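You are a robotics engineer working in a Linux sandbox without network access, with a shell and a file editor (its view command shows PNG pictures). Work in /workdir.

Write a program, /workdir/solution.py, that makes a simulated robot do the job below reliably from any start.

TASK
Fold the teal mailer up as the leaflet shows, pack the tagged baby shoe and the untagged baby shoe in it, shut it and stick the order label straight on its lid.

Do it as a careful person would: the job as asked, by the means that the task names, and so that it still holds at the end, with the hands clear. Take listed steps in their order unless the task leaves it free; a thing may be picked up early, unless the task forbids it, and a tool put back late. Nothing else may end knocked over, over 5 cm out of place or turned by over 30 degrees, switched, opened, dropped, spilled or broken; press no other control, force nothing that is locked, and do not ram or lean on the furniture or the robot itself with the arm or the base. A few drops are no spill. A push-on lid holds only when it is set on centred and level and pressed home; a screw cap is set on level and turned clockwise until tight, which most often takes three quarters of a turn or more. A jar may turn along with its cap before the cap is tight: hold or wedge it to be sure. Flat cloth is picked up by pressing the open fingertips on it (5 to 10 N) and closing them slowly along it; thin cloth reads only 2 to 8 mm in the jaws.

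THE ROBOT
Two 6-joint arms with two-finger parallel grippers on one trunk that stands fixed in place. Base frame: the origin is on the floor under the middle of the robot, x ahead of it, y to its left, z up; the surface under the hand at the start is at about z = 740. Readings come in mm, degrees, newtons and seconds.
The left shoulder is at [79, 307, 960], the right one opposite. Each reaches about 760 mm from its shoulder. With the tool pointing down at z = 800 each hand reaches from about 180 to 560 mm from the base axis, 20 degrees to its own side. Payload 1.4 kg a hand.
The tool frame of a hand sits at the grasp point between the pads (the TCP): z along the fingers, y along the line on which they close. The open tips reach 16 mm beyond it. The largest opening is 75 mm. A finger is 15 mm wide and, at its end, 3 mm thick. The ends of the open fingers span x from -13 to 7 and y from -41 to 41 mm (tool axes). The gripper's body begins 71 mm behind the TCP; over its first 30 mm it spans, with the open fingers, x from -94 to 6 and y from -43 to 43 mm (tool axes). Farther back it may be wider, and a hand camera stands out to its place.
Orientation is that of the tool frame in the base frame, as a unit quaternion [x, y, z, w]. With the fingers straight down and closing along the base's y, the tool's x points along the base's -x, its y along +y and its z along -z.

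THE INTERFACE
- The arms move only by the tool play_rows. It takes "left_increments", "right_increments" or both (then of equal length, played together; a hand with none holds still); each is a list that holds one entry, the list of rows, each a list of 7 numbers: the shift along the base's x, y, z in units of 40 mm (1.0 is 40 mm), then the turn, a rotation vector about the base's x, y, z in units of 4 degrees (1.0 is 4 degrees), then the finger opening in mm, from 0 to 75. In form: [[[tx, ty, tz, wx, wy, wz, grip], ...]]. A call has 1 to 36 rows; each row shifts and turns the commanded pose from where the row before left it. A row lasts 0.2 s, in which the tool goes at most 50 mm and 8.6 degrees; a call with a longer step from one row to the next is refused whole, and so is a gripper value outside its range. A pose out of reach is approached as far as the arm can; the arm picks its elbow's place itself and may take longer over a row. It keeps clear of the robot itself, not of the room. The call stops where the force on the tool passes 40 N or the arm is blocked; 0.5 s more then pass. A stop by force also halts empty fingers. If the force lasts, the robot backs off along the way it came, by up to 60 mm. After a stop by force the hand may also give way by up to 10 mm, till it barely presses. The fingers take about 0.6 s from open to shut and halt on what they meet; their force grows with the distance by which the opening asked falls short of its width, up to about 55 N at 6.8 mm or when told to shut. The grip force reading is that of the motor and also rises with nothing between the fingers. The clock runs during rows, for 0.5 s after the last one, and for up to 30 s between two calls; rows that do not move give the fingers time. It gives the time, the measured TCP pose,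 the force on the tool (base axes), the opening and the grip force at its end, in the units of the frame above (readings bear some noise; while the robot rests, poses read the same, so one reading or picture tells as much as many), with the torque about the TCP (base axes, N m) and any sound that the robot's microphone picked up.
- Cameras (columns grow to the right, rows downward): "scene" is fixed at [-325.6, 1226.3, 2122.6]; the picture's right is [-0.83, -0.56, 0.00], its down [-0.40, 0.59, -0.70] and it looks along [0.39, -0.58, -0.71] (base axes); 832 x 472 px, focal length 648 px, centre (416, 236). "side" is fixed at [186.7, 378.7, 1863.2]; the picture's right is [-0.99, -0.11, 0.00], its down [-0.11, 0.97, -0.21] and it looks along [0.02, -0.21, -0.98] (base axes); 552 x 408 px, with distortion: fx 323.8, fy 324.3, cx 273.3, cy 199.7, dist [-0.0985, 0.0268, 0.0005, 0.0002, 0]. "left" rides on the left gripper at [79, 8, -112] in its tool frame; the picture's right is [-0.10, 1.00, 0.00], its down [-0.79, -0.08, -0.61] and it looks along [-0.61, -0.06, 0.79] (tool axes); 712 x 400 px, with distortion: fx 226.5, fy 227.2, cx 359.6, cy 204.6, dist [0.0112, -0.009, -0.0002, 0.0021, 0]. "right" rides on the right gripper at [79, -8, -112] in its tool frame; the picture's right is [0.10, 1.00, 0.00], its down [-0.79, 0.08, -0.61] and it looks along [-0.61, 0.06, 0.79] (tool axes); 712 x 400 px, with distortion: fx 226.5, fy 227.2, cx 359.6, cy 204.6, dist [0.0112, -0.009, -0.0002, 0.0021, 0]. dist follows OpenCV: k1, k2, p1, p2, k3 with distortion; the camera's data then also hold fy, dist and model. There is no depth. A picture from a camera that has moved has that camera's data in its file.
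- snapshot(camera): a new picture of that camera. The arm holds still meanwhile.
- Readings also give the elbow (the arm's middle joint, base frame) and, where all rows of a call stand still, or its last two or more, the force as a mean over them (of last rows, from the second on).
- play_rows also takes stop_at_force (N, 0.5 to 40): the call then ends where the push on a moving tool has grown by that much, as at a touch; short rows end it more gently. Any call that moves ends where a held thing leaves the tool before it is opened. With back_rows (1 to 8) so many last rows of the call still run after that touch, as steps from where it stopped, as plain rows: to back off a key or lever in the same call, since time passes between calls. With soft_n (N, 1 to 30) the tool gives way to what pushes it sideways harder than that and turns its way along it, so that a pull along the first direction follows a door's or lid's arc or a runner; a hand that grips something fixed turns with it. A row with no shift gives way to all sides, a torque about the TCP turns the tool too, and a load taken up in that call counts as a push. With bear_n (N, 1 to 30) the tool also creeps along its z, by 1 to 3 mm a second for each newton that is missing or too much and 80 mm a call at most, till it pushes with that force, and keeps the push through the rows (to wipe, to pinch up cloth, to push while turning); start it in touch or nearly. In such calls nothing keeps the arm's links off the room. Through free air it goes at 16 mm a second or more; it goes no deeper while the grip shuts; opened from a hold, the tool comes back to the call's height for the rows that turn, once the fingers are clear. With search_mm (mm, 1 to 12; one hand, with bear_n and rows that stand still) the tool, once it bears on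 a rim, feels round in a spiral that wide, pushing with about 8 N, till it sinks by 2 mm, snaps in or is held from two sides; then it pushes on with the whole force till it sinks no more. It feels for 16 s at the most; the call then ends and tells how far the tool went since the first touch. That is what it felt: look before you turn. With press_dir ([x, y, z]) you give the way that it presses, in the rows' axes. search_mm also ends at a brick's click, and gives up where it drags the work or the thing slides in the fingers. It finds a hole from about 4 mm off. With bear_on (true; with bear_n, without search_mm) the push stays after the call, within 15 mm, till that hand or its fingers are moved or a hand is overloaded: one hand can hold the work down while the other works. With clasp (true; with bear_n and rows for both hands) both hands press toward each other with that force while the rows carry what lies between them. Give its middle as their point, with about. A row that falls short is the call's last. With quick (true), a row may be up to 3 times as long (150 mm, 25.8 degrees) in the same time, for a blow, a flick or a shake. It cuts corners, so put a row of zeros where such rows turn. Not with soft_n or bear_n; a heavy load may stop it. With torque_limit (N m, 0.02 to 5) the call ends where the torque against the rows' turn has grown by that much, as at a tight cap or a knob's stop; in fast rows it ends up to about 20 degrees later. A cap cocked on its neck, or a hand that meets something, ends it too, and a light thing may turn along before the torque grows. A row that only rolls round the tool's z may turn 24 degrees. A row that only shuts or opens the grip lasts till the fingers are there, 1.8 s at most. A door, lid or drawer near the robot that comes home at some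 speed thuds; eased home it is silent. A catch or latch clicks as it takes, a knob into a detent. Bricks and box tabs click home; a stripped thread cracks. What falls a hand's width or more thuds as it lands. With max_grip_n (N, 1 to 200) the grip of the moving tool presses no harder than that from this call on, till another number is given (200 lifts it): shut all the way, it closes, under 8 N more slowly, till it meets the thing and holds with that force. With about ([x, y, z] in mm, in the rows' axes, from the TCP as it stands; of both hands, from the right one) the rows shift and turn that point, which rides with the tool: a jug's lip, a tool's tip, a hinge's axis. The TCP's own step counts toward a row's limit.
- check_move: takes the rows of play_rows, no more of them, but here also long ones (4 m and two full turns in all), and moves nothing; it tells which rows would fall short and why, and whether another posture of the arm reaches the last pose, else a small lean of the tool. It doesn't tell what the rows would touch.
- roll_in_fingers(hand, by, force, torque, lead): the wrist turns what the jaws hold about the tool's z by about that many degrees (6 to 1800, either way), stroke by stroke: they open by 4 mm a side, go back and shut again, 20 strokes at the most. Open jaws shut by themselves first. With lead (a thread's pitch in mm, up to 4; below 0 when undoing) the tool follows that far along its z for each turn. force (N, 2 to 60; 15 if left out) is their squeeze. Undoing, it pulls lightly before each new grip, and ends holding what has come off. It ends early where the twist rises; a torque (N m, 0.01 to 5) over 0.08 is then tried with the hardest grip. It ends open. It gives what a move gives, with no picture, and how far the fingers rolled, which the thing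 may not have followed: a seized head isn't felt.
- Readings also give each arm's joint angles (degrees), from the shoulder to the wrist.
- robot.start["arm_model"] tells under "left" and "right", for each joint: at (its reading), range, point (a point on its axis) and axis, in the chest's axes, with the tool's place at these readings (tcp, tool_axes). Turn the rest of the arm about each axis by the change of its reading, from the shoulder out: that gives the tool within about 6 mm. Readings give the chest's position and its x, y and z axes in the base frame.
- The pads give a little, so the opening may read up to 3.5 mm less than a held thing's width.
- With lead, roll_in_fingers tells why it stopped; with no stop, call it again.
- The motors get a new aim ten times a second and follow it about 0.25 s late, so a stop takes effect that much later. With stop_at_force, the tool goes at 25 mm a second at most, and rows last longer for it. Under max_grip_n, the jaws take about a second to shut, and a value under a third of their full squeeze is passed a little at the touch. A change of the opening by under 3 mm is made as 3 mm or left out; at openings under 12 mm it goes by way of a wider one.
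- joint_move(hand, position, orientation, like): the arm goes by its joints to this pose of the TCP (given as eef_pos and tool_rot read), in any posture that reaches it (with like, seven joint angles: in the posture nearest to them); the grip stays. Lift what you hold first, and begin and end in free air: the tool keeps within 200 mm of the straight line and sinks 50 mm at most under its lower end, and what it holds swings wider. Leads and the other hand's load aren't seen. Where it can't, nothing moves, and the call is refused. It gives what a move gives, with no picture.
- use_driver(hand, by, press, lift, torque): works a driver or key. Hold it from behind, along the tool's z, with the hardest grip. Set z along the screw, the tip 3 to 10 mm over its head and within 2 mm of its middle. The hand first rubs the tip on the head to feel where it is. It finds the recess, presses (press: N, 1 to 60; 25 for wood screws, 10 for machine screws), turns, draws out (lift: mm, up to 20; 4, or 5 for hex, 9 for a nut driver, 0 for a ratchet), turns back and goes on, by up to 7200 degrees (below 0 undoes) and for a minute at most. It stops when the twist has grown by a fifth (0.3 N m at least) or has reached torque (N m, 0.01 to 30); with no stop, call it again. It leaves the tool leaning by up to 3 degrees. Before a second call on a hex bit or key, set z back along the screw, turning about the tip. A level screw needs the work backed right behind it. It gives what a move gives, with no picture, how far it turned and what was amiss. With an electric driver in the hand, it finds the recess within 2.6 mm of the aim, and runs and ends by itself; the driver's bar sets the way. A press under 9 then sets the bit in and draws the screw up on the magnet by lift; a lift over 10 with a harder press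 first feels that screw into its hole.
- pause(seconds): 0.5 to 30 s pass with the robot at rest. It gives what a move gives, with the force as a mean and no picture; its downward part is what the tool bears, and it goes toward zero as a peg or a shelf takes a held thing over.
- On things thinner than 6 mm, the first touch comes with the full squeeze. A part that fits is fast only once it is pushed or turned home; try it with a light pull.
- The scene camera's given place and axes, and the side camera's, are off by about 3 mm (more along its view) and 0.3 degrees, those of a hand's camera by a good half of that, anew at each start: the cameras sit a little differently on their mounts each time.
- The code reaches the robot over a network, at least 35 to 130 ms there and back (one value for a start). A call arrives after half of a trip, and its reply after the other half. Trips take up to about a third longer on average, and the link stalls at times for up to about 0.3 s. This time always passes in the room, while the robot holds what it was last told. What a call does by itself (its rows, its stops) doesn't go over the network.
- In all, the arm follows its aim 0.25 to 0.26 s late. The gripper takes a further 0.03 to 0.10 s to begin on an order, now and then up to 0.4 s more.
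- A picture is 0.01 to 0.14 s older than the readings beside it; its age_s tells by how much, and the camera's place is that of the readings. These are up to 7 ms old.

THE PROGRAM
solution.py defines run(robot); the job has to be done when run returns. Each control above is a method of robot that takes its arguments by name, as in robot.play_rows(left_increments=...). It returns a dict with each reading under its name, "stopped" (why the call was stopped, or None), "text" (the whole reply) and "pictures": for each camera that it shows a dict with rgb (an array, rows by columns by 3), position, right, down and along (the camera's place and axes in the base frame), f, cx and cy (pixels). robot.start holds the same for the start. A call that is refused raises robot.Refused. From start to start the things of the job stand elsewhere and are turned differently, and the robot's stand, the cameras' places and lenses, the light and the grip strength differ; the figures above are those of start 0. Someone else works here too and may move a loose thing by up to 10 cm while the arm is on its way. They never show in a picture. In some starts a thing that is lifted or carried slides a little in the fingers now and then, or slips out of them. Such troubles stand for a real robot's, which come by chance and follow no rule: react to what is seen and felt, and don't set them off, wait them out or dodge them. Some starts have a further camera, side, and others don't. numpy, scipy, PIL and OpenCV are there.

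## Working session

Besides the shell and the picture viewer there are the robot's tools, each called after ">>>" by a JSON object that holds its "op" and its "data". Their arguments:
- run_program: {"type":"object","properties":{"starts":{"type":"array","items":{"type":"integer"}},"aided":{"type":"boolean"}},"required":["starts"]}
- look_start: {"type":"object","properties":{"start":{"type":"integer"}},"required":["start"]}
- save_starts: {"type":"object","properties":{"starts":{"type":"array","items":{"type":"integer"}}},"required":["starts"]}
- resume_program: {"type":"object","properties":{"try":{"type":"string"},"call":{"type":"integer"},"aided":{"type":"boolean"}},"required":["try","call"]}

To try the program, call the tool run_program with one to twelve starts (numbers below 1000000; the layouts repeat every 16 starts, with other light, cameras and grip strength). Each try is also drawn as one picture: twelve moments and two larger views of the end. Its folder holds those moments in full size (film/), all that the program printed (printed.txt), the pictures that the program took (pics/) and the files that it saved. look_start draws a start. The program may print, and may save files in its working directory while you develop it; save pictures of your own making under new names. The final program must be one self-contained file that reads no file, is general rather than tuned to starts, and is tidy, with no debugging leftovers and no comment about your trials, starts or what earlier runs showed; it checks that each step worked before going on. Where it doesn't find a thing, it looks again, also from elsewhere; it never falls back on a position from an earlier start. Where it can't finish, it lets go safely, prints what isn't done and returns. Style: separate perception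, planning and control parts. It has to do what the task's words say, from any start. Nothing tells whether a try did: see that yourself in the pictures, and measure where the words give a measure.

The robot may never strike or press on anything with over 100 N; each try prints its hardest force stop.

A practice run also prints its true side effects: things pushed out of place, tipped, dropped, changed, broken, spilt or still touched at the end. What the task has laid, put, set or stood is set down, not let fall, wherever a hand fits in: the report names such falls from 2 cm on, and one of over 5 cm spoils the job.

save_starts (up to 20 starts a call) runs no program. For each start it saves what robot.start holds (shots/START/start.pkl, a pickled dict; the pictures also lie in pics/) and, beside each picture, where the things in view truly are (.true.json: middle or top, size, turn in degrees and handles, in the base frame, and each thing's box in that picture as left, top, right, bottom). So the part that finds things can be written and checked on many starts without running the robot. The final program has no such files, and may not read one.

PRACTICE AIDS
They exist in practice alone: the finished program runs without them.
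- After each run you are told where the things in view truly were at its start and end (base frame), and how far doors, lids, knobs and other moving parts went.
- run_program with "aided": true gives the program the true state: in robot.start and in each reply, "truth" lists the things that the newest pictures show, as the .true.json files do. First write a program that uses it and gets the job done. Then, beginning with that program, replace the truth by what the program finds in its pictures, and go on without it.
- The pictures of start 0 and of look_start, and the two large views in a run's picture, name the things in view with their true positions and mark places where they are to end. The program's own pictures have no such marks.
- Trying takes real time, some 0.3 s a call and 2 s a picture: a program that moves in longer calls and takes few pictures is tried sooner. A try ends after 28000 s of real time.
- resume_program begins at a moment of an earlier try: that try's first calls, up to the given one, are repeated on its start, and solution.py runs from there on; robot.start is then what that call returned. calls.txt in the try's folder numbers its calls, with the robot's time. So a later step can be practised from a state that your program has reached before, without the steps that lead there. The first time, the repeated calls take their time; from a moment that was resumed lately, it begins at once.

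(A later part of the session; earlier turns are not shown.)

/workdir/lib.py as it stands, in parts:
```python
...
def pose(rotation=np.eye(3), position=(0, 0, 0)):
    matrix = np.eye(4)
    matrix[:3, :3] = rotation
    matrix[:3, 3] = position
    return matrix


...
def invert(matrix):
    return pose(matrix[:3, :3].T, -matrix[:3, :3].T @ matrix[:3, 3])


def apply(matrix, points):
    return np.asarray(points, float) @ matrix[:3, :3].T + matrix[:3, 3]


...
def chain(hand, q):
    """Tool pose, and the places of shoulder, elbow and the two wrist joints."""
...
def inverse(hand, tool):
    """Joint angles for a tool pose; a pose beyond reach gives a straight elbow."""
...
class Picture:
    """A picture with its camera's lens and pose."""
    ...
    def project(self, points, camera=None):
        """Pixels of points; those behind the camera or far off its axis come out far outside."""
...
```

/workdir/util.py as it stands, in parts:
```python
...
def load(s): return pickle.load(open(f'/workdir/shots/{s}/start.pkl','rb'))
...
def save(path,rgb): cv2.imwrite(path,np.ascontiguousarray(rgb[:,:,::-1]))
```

```bash
cd /workdir; cat src/c_perception.py; cat util.py show.py; ls start0/pics pics | head -40; ls runs
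```

```text
# =============================================================================
# Perception
# =============================================================================

class Picture:
    """A picture with its camera's lens and pose."""

    def __init__(self, data):
        self.rgb = np.asarray(data["rgb"])
        self.height, self.width = self.rgb.shape[:2]
        self.focal = np.array([data["f"], data.get("fy", data["f"])], float)
        self.centre = np.array([data["cx"], data["cy"]], float)
        self.distortion = np.array(data.get("dist", np.zeros(5)), float)
        axes = np.array([data["right"], data["down"], data["along"]], float).T
        self.pose = pose(Rotation.from_matrix(axes).as_matrix(), data["position"])
        self.hand = self.posture = self.opening = None

    def taken_by(self, arm):
        self.hand, self.posture, self.opening = arm.hand, arm.posture(), arm.width
        self.pose = arm.model.camera(self.posture)

    def project(self, points, camera=None):
        """Pixels of points; those behind the camera or far off its axis come out far outside."""
        local = apply(invert(self.pose if camera is None else camera), points)
        depth = np.maximum(local[..., 2], 1e-3)
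        x, y = local[..., 0] / depth, local[..., 1] / depth
        k1, k2, p1, p2, k3 = self.distortion
        r2 = np.minimum(x * x + y * y, 3.6)
        radial = 1 + r2 * (k1 + r2 * (k2 + r2 * k3))
        xc, yc = np.clip(x, -2, 2), np.clip(y, -2, 2)
        u = x * radial + 2 * p1 * xc * yc + p2 * (r2 + 2 * xc * xc)
        v = y * radial + p1 * (r2 + 2 * yc * yc) + 2 * p2 * xc * yc
        return np.clip(np.stack([u, v], -1) * self.focal + self.centre, -2e4, 2e4)

    def rays(self, pixels, camera=None):
        lens = np.array([[self.focal[0], 0, self.centre[0]], [0, self.focal[1], self.centre[1]], [0, 0, 1]])
        flat = cv2.undistortPoints(np.asarray(pixels, float).reshape(-1, 1, 2), lens, self.distortion)[:, 0]
        return unit(np.c_[flat, np.ones(len(flat))] @ (self.pose if camera is None else camera)[:3, :3].T)

    def at_height(self, pixels, z):
        rays = self.rays(pixels)
        return self.pose[:3, 3] + rays * ((z - self.pose[2, 3]) / rays[:, 2:])

    def inside(self, pixels, border=4):
        return ((pixels >= border) & (pixels <= np.array([self.width, self.height]) - 1 - border)).all(-1)


def sample(image, pixels):
    """Bilinear values of an image on a two-dimensional array of pixels."""
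    pixels = pixels.astype(np.float32)
    return cv2.remap(image, pixels[..., 0], pixels[..., 1], cv2.INTER_LINEAR, borderMode=cv2.BORDER_REPLICATE)


def tealness(rgb):
    rgb = rgb.astype(np.float32)
    return (rgb[..., 1] + rgb[..., 2]) / 2 - rgb[..., 0]


def outline_samples(polygon, spacing=4.0):
    """Points along a counter-clockwise polygon, with their outward normals."""
    points, normals = [], []
    for a, b in zip(polygon, np.roll(polygon, -1, axis=0)):
        length = np.linalg.norm(b - a)
        if length >= 6:
            along = (b - a) / length
            for distance in np.linspace(2.5, length - 2.5, max(1, int(length / spacing))):
                points.append([*(a + along * distance), 0])
                normals.append([along[1], -along[0], 0])
    return np.array(points), np.array(normals)


def edge_normals(picture, camera, points, normals, tangents):
    """Pixels of edge points, and the unit image normals that point out of the shape."""
    pixels = picture.project(points, camera)
    along = picture.project(points + tangents, camera) - pixels
    across = np.c_[along[:, 1], -along[:, 0]] / (np.linalg.norm(along, axis=1, keepdims=True) + 1e-9)
    outward = ((picture.project(points + normals, camera) - pixels) * across).sum(1)
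    return pixels, across * np.sign(outward)[:, None]


def find_edges(image, pixels, normals, span, level=0.0, contrast=12.0):
    """Searches along the normals for a fall from above the level to below it."""
    offsets = np.arange(-span - 3, span + 3.01, 0.5)
    profile = sample(image, pixels[:, None] + normals[:, None] * offsets[None, :, None]) - level
    fall = (profile[:, 4:-8] - profile[:, 8:-4]) * ((profile[:, :-12] > contrast) & (profile[:, 12:] < -contrast))
    best = np.clip(fall.argmax(1), 1, fall.shape[1] - 2)
    before, peak, after = (fall[np.arange(len(best)), best + k] for k in (-1, 0, 1))
    found = (peak > 0.7 * contrast) & (before > 0) & (after > 0)
    fraction = np.clip(0.5 * (before - after) / (before - 2 * peak + after - 1e-6), -1, 1)
    return pixels + normals * (offsets[best + 6] + 0.5 * fraction)[:, None], found


def robust_steps(residuals, count, scale, damping, rounds=4):
    """Gauss-Newton from zero with Cauchy weights; gives the solution and its residuals."""
    x = np.zeros(count)
    for _ in range(rounds):
        r = residuals(x)
        jacobian = np.array([(residuals(x + 1e-3 * e) - r) / 1e-3 for e in np.eye(count)]).T
        weight = 1 / (1 + (r / scale) ** 2)
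        x = x - np.linalg.solve(jacobian.T @ (jacobian * weight[:, None]) + np.diag(damping),
                                jacobian.T @ (weight * r) + damping * x)
    return x, residuals(x)


def fit_blank(picture, camera, spans=(25, 16, 10, 6, 4, 3, 3)):
    """Pose of the camera over the flat blank and the outline points that it sees, or None."""
    image = cv2.GaussianBlur(tealness(picture.rgb), (0, 0), 0.6)
    points, normals = outline_samples(BLANK_OUTLINE)
    tangents = np.cross(Z, normals)
    for span in spans:
        facing = ((camera[:3, 3] - points) * normals).sum(1) > 0
        points[:, 2] = np.where(facing, CARD / 2, CARD)
        pixels, across = edge_normals(picture, camera, points, normals, tangents)
        edges, found = find_edges(image, pixels, across, span)
        found &= picture.inside(pixels)
        if found.sum() < 40:
            return None

        def moved(x):
            return pose(spin(x[:3]) @ camera[:3, :3], camera[:3, 3] + x[3:])

        step, errors = robust_steps(
            lambda x: ((picture.project(points[found], moved(x)) - edges[found]) * across[found]).sum(1),
            6, span / 5, np.array([0.03] * 3 + [0.003] * 3))
        camera = moved(step)
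    good = np.abs(errors) < 1.0
    return (camera, points[found][good]) if good.sum() >= 60 and good.mean() > 0.75 else None


FINGERTIPS = np.array([[5.5, -39.7, 16.0], [5.5, 39.7, 16.0]])


def fingertip_pixels(picture, mount):
    """Pixels of the two open fingertips in a hand camera's picture."""
    image = picture.rgb.max(2).astype(np.float32)
    tips = []
    for u, v in np.round(picture.project(FINGERTIPS, mount)).astype(int):
        patch = cv2.resize(image[v - 14:v + 22, u - 18:u + 18], None, fx=4, fy=4, interpolation=cv2.INTER_CUBIC)
        level = (np.percentile(patch[-40:], 15) + np.median(patch[:24])) / 2
        labels = cv2.connectedComponents((patch < level).astype(np.uint8))[1]
        rows, columns = np.nonzero(labels == np.bincount(labels[-8:].ravel(), minlength=2)[1:].argmax() + 1)
        if len(rows) < 100:
            return np.full((2, 2), np.nan)
        near = (rows >= rows.min() + 6) & (rows < rows.min() + 22)
        tips.append([u - 18.5 + (columns[near].mean() + 0.5) / 4, v - 14.5 + rows.min() / 4])
    return np.array(tips)


def calibrate_fingers(model, pictures):
    """Finds where the camera sits relative to the fingertips."""
    tips = np.nanmedian([fingertip_pixels(p, model.mount) for p in pictures], axis=0)
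    model.finger_shift = least_squares(
        lambda x: np.r_[(pictures[0].project(FINGERTIPS, shift(*x) @ model.mount) - tips).ravel() / 0.3, x / 2.5],
        np.zeros(3)).x


def calibrate_arms(models, views, blank):
    """Fits both arm models and the blank's frame to views (picture, camera over the blank, points)."""
    size = len(ArmModel.PRIOR)
    seen = [(picture, points[::len(points) // 16], camera) for picture, camera, points in views]
    seen = [(picture, points, picture.project(points, camera)) for picture, points, camera in seen]
    start = np.array([blank[0, 3], blank[1, 3], heading(blank)])

    def residuals(x):
        params = dict(zip(HANDS, x[3:].reshape(2, size)))
        frame = planar(*x[:3])
        errors = [(picture.project(apply(frame, points),
                                   models[picture.hand].camera(picture.posture, params[picture.hand]))
                   - pixels).ravel() * 4 / np.sqrt(len(points)) for picture, points, pixels in seen]
        priors = [(params[hand] - ArmModel.PRIOR) / ArmModel.SPREAD for hand in HANDS]
        return np.concatenate(errors + priors + [(x[:3] - start) / (6, 6, 1)])

    fit = least_squares(residuals, np.concatenate([start] + [models[hand].params for hand in HANDS]), max_nfev=8)
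    for hand, params in zip(HANDS, fit.x[3:].reshape(2, size)):
        models[hand].params = params
    return planar(*fit.x[:3]), np.sqrt(2 * fit.cost / len(views)) / 4
import numpy as np, cv2, json, pickle, glob
from scipy.spatial.transform import Rotation as Rot
def load(s): return pickle.load(open(f'/workdir/shots/{s}/start.pkl','rb'))
def truth(s):
    th={}
    for f in glob.glob(f'/workdir/shots/{s}/pics/*.true.json'):
        for t in json.load(open(f))['things']: th[t['name']]=t
    return th
def K(p): return np.array([[p['f'],0,p['cx']],[0,p.get('fy',p['f']),p['cy']],[0,0,1.]])
def D(p): return np.array(p.get('dist',[0,0,0,0,0]),float)
def Rc(p): return np.array([p['right'],p['down'],p['along']],float).T
def ray(p,uv):
    n=cv2.undistortPoints(np.array(uv,float).reshape(-1,1,2),K(p),D(p)).reshape(-1,2)
    d=np.c_[n,np.ones(len(n))]@Rc(p).T
    return d/np.linalg.norm(d,axis=1,keepdims=True)
def proj(p,X):
    Xc=(np.asarray(X,float).reshape(-1,3)-np.array(p['position']))@Rc(p)
    x=Xc[:,0]/Xc[:,2];y=Xc[:,1]/Xc[:,2];k1,k2,p1,p2,k3=D(p);r2=x*x+y*y
    s=1+k1*r2+k2*r2*r2+k3*r2**3
    xd=x*s+2*p1*x*y+p2*(r2+2*x*x);yd=y*s+p1*(r2+2*y*y)+2*p2*x*y
    return np.c_[p['f']*xd+p['cx'],p.get('fy',p['f'])*yd+p['cy']]
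def tri(ps,uvs):
    A=np.zeros((3,3));b=np.zeros(3)
    for p,uv in zip(ps,uvs):
        d=ray(p,uv)[0];M=np.eye(3)-np.outer(d,d);A+=M;b+=M@np.array(p['position'])
    return np.linalg.solve(A,b)
def onz(p,uv,z):
    d=ray(p,uv);o=np.array(p['position']);return o+d*((z-o[2])/d[:,2])[:,None]
def ortho(p,z,x0=0,x1=900,y0=-650,y1=750,res=2.):
    X,Y=np.meshgrid(np.arange(x1,x0,-res),np.arange(y1,y0,-res),indexing='ij')
    uv=proj(p,np.c_[X.ravel(),Y.ravel(),np.full(X.size,z)]).astype(np.float32)
    return cv2.remap(p['rgb'],uv[:,0].reshape(X.shape),uv[:,1].reshape(X.shape),cv2.INTER_LINEAR)
def loadpic(path):
    p=json.load(open(path[:-4]+'.json'));p['rgb']=cv2.imread(path)[:,:,::-1].copy();return p
def save(path,rgb): cv2.imwrite(path,np.ascontiguousarray(rgb[:,:,::-1]))
import sys,glob,pickle,cv2,numpy as np
sys.path.insert(0,'/workdir')
run=sorted(glob.glob('/workdir/runs/*'))[-1] if sys.argv[1]=='-' else glob.glob(f'/workdir/runs/{sys.argv[1]}*')[0]
P=pickle.load(open(run+'/pics.pkl','rb'));ims=[]
for k in sys.argv[2:]:
    tag,c,p=P[int(k)][:3];im=p.rgb[:,:,::-1]
    if c in('left','right'): im=im[::-1,::-1][100:400,106:606]
    else:
        u,v=p.project(np.array([420,-20,800.])).astype(int);w=int(p.focal[0]/np.linalg.norm(p.pose[:3,3]-[420,-20,800])*290);hh=int(w*.6)
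        im=cv2.resize(cv2.getRectSubPix(np.ascontiguousarray(im),(2*w,2*hh),(float(u),float(v))),(500,300),interpolation=cv2.INTER_CUBIC)
    im=(255*(im/255.)**.8).astype(np.uint8).copy();cv2.putText(im,f'{k} {c} {tag}',(4,14),0,.5,(0,255,255),1);ims.append(im)
n=3 if len(ims)!=4 else 2
while len(ims)%n and len(ims)>n: ims.append(ims[0]*0)
cv2.imwrite('/workdir/tmp/o.png',np.vstack([np.hstack(ims[i:i+n]) for i in range(0,len(ims),n)]))
pics:

start0/pics:
000_left.json
000_left.png
000_right.json
000_right.png
000_scene.json
000_scene.png
000_side.json
000_side.png
002_start0
003_start0
004_start0
005_start3
006_start3
007_start3
008_start3
009_start3
010_start3
011_start3
012_start3
013_start3
014_start3
015_start3
```

View /workdir/start0/pics/000_scene.png

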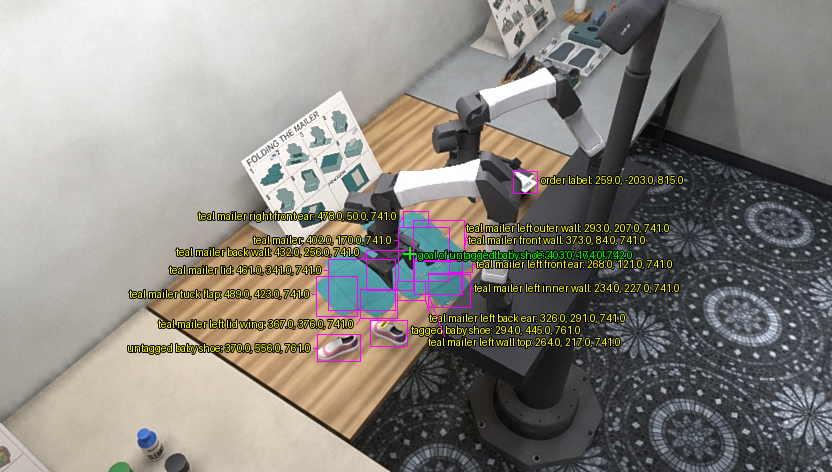

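View /workdir/start0/pics/000_side.png

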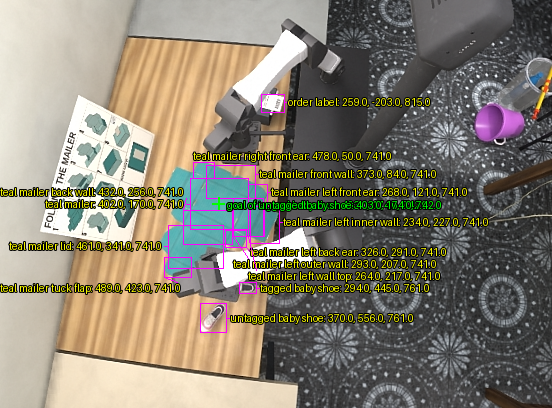

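```bash
cd /workdir; cat tmp/lay.py; python3 tmp/lay.py; cat runs/015*/log.txt | head -30; ls runs/015*; cat runs/015*/calls.txt | head -20
```

```text
import sys;sys.path.insert(0,'/workdir')
from util import *
from lib import BLANK_OUTLINE,planar,apply
P=pickle.load(open('/workdir/tmp/poses.pkl','rb'))
ims=[]
for s in range(16):
    st=load(s);T=truth(s);res=3.2
    a=ortho(st['pictures']['side'],740,0,950,-620,720,res).astype(float)
    im=(255*(a/255)**.8).astype(np.uint8).copy()
    def px(p): p=np.atleast_2d(p);return np.c_[(720-p[:,1])/res,(950-p[:,0])/res].round().astype(np.int32)
    c,y=P[s];B=planar(c[0],c[1],y)
    cv2.polylines(im,[px(apply(B,np.c_[BLANK_OUTLINE,BLANK_OUTLINE[:,0]*0]))],True,(255,255,0),1)
    for n,t in T.items():
        if 'shoe' in n or 'label' in n:
            w,h=t['size'][:2];F=planar(*t['centre'][:2],t['yaw'])
            cv2.polylines(im,[px(apply(F,[[-w/2,-h/2,0],[w/2,-h/2,0],[w/2,h/2,0],[-w/2,h/2,0]]))],True,(255,0,0),1)
            if 'label' in n: cv2.polylines(im,[px(apply(F,[[-60,-18,0],[60,-18,0],[60,100,0],[-60,100,0]]))],True,(0,255,0),1)
    for x in (200,400,600): cv2.line(im,tuple(px([x,20])[0]),tuple(px([x,-20])[0]),(255,0,255),1)
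    cv2.putText(im,str(s),(4,16),0,.6,(0,255,0),2);ims.append(im)
save('/workdir/tmp/o.png',np.vstack([np.hstack(ims[i:i+4]) for i in range(0,16,4)]))
0 -8 0 3.5 [  41.6 -120.1   -0.7] [  42.  -120.8   -0.4] [  41.9 -120.5    2.5] 2.9
0 -3 0 3.5 [  49.1 -119.8   -0.4] [  49.1 -119.8    1.7] [  49.  -119.3    7.4] 7.1
0 2 0 3.5 [  34.4 -119.5    0.1] [  34.3 -120.     0.8] [  33.9 -119.2    6.1] 5.4
0 7 0 3.5 [ 32.5 -92.9   6.4] [ 33.7 -93.8   9.2] [ 34.7 -94.7  14. ] x
0 12 0 3.5 [  49.4 -119.3    0.6] [  49.7 -119.6    1.8] [  44.3 -103.    14. ] x
0 -8 0 3.5 [  34.7 -120.    -0.9] [  34.7 -120.2    0.8] [  34.7 -119.5    5.3] 6.4
0 -3 0 3.5 [  39.  -119.    -0.5] [  38.9 -119.2    1.9] [  39.  -118.6    7.5] 7.5
0 2 0 3.5 [  49.5 -118.8    0.6] [  49.8 -118.8    2.4] [  49.8 -118.3    8.2] 7.2
0 7 0 3.5 [  32.3 -118.6    0.9] [  31.7 -107.8    4.7] [ 24.2 -96.6  16.3] x
0 12 0 3.5 [ 33.9 -97.2   8.4] [ 35.6 -97.9  11. ] [ 33.7 -96.4  17.4] x
75 2 0 2.5 [  49.4 -119.5   -0.5] [  49.5 -120.     0.6] [  47.1 -112.8    7.6] x
75 2 0 3.5 [  33.1 -119.1   -0.2] [  33.1 -119.7    0.8] [  32.9 -119.3    4.3] 5.4
75 2 0 4.5 [  40.  -118.6   -0.3] [  40.  -118.7    0.9] [  39.9 -118.2    6.9] 7.0
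75 2 20 2.5 [  50.4 -119.     1. ] [  50.  -119.4    3. ] [  45.3 -106.9   13.8] x
75 2 20 3.5 [  36.6 -118.3    0.6] [  36.2 -118.7    1.3] [  36.5 -118.5    5.3] 4.7
75 2 20 4.5 [  42.6 -117.7    0.9] [  42.5 -118.     2.3] [ 28.7 -83.3  17.5] x
  ! 156.6 None ['the right forearm leant on something, up to 6 N: ']
  ! 157.3 None ['the right forearm leant on something, up to 8 N: ']
  ! 158.9 None ['the right forearm leant on something, up to 11 N: ']
  ! 160.3 None ['the right forearm leant on something, up to 10 N: ']
  ! 161.5 None ['the right forearm leant on something, up to 7 N: ']
75 2 -20 2.5 [  40.2 -101.6    1.9] [  40.9 -100.6    3.6] [  41.2 -100.7    4.2] x
  ! 162.9 None ['the right forearm leant on something, up to 9 N: ']
  ! 163.7 None ['the right forearm leant on something, up to 7 N: ']
  ! 164.7 None ['the right forearm leant on something, up to 9 N: ']
  ! 165.4 None ['the right forearm leant on something, up to 11 N: ']
  ! 166.2 None ['the right forearm leant on something, up to 12 N: ']
  ! 167.8 None ['the right forearm leant on something, up to 14 N: ']
  ! 169.2 None ['the right forearm leant on something, up to 11 N: ']
  ! 170.4 None ['the right forearm leant on something, up to 7 N: ']
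calls.txt
ck_last.pkl
film
film.png
log.txt
pics
pics.pkl
printed.txt
raw.pkl
solution.py
1 1.2 s play_rows
2 3.4 s play_rows
3 5.8 s play_rows
4 6.6 s play_rows
5 7.4 s play_rows
6 8.2 s play_rows
7 10.3 s play_rows
8 14.1 s play_rows
9 15.1 s play_rows
10 16.9 s play_rows
11 18.3 s play_rows
12 19.5 s play_rows
13 19.6 s snapshot
14 21.2 s play_rows
15 22.0 s play_rows
16 23.0 s play_rows
17 23.7 s play_rows
18 24.5 s play_rows
19 26.3 s play_rows
20 27.7 s play_rows
```

View /workdir/tmp/o.png

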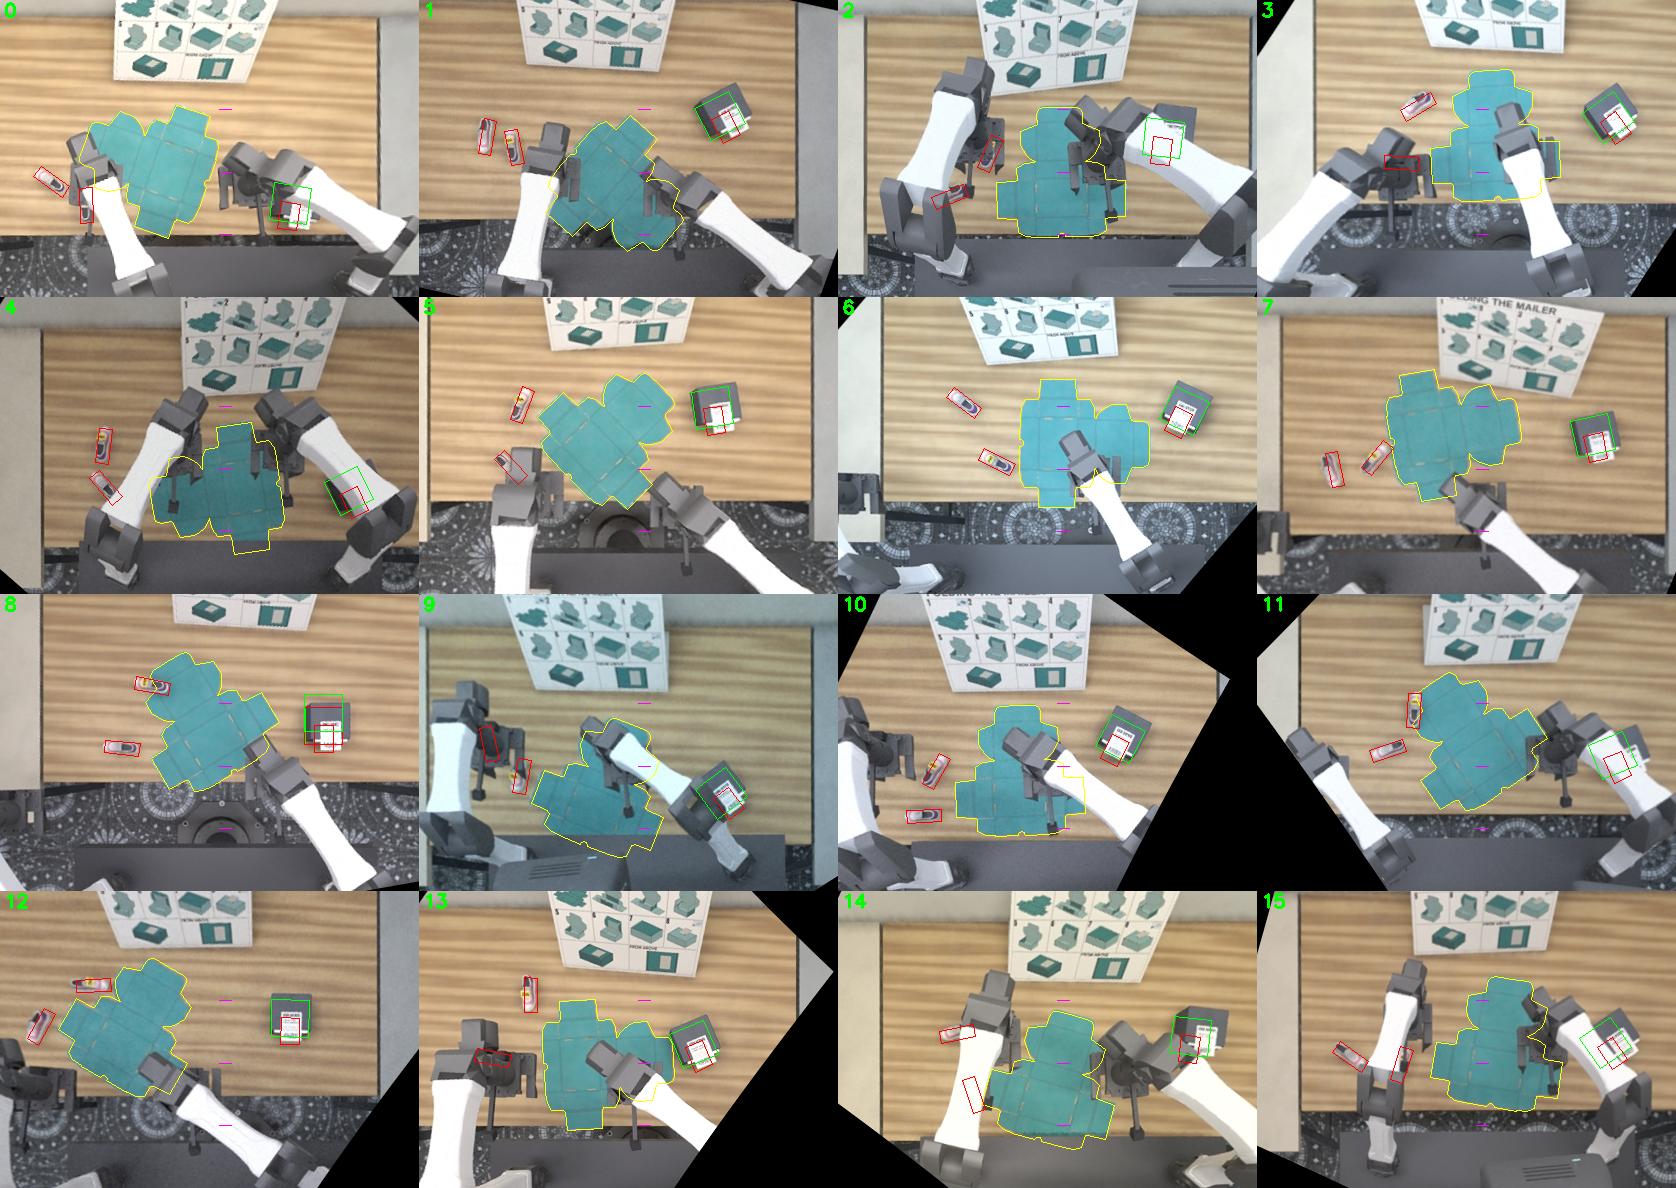

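```bash
cd /workdir; cat > tmp/hand.py <<'E'
import sys;sys.path.insert(0,'/workdir')
from util import *
from lib import *
class Rb: pass
def spheres(hand,q,w):
    tool,J=chain(hand,q)
    S=[]
    def line(a,b,r,n): 
        for t in np.linspace(0,1,n): S.append([*(np.array(a)*(1-t)+np.array(b)*t),r])
    T=lambda *p: apply(tool,p)
    line(T(-44,0,-100),T(-44,0,-166),34,3)
    line(T(79,0,-112),T(79,0,-112),20,1)
    line(J[3],J[2],34,3)
    line(J[2],J[1],36,6)
    line(J[1],J[0],38,6)
    return np.array(S),tool
ims=[]
for s,h in ((2,'left'),(2,'right'),(9,'left'),(14,'right'),(4,'left'),(13,'left')):
  for c in ('scene','side'):
    st=load(s);p=Picture(st['pictures'][c]);tool=pose(Rotation.from_quat(st[h+'_tool_rot']).as_matrix(),st[h+'_eef_pos'])
    S,tool=spheres(h,inverse(h,tool),75)
    ctr=apply(tool,[-30,0,-120]);u,v=p.project(ctr);d=apply(invert(p.pose),ctr)[2];half=p.focal[0]*200/d;k=200/half
    M=np.array([[k,0,200-k*u],[0,k,200-k*v]]);im=cv2.warpAffine(p.rgb,M,(400,400),flags=cv2.INTER_CUBIC);im=(255*(im/255.)**.6).astype(np.uint8).copy()
    px=lambda P:(p.project(P)*k+M[:,2]).round().astype(np.int32)
    for x in S: cv2.circle(im,tuple(px(x[:3])),int(x[3]*p.focal[0]*k/apply(invert(p.pose),x[:3])[2]),(255,255,0),1)
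    for z in(-71,-101): cv2.polylines(im,[px(apply(tool,[[-94,-43,z],[6,-43,z],[6,43,z],[-94,43,z]]))],True,(255,0,0),1)
    for y in(-39,39): cv2.polylines(im,[px(apply(tool,[[6,y,-71],[6,y,16],[-6,y,16],[-80,y,-71]]))],True,(0,255,0),1)
    ims.append(im)
save('/workdir/tmp/o.png',np.vstack([np.hstack(ims[i:i+4]) for i in range(0,12,4)]))
E
python3 tmp/hand.py
```

```text
(no output)
```

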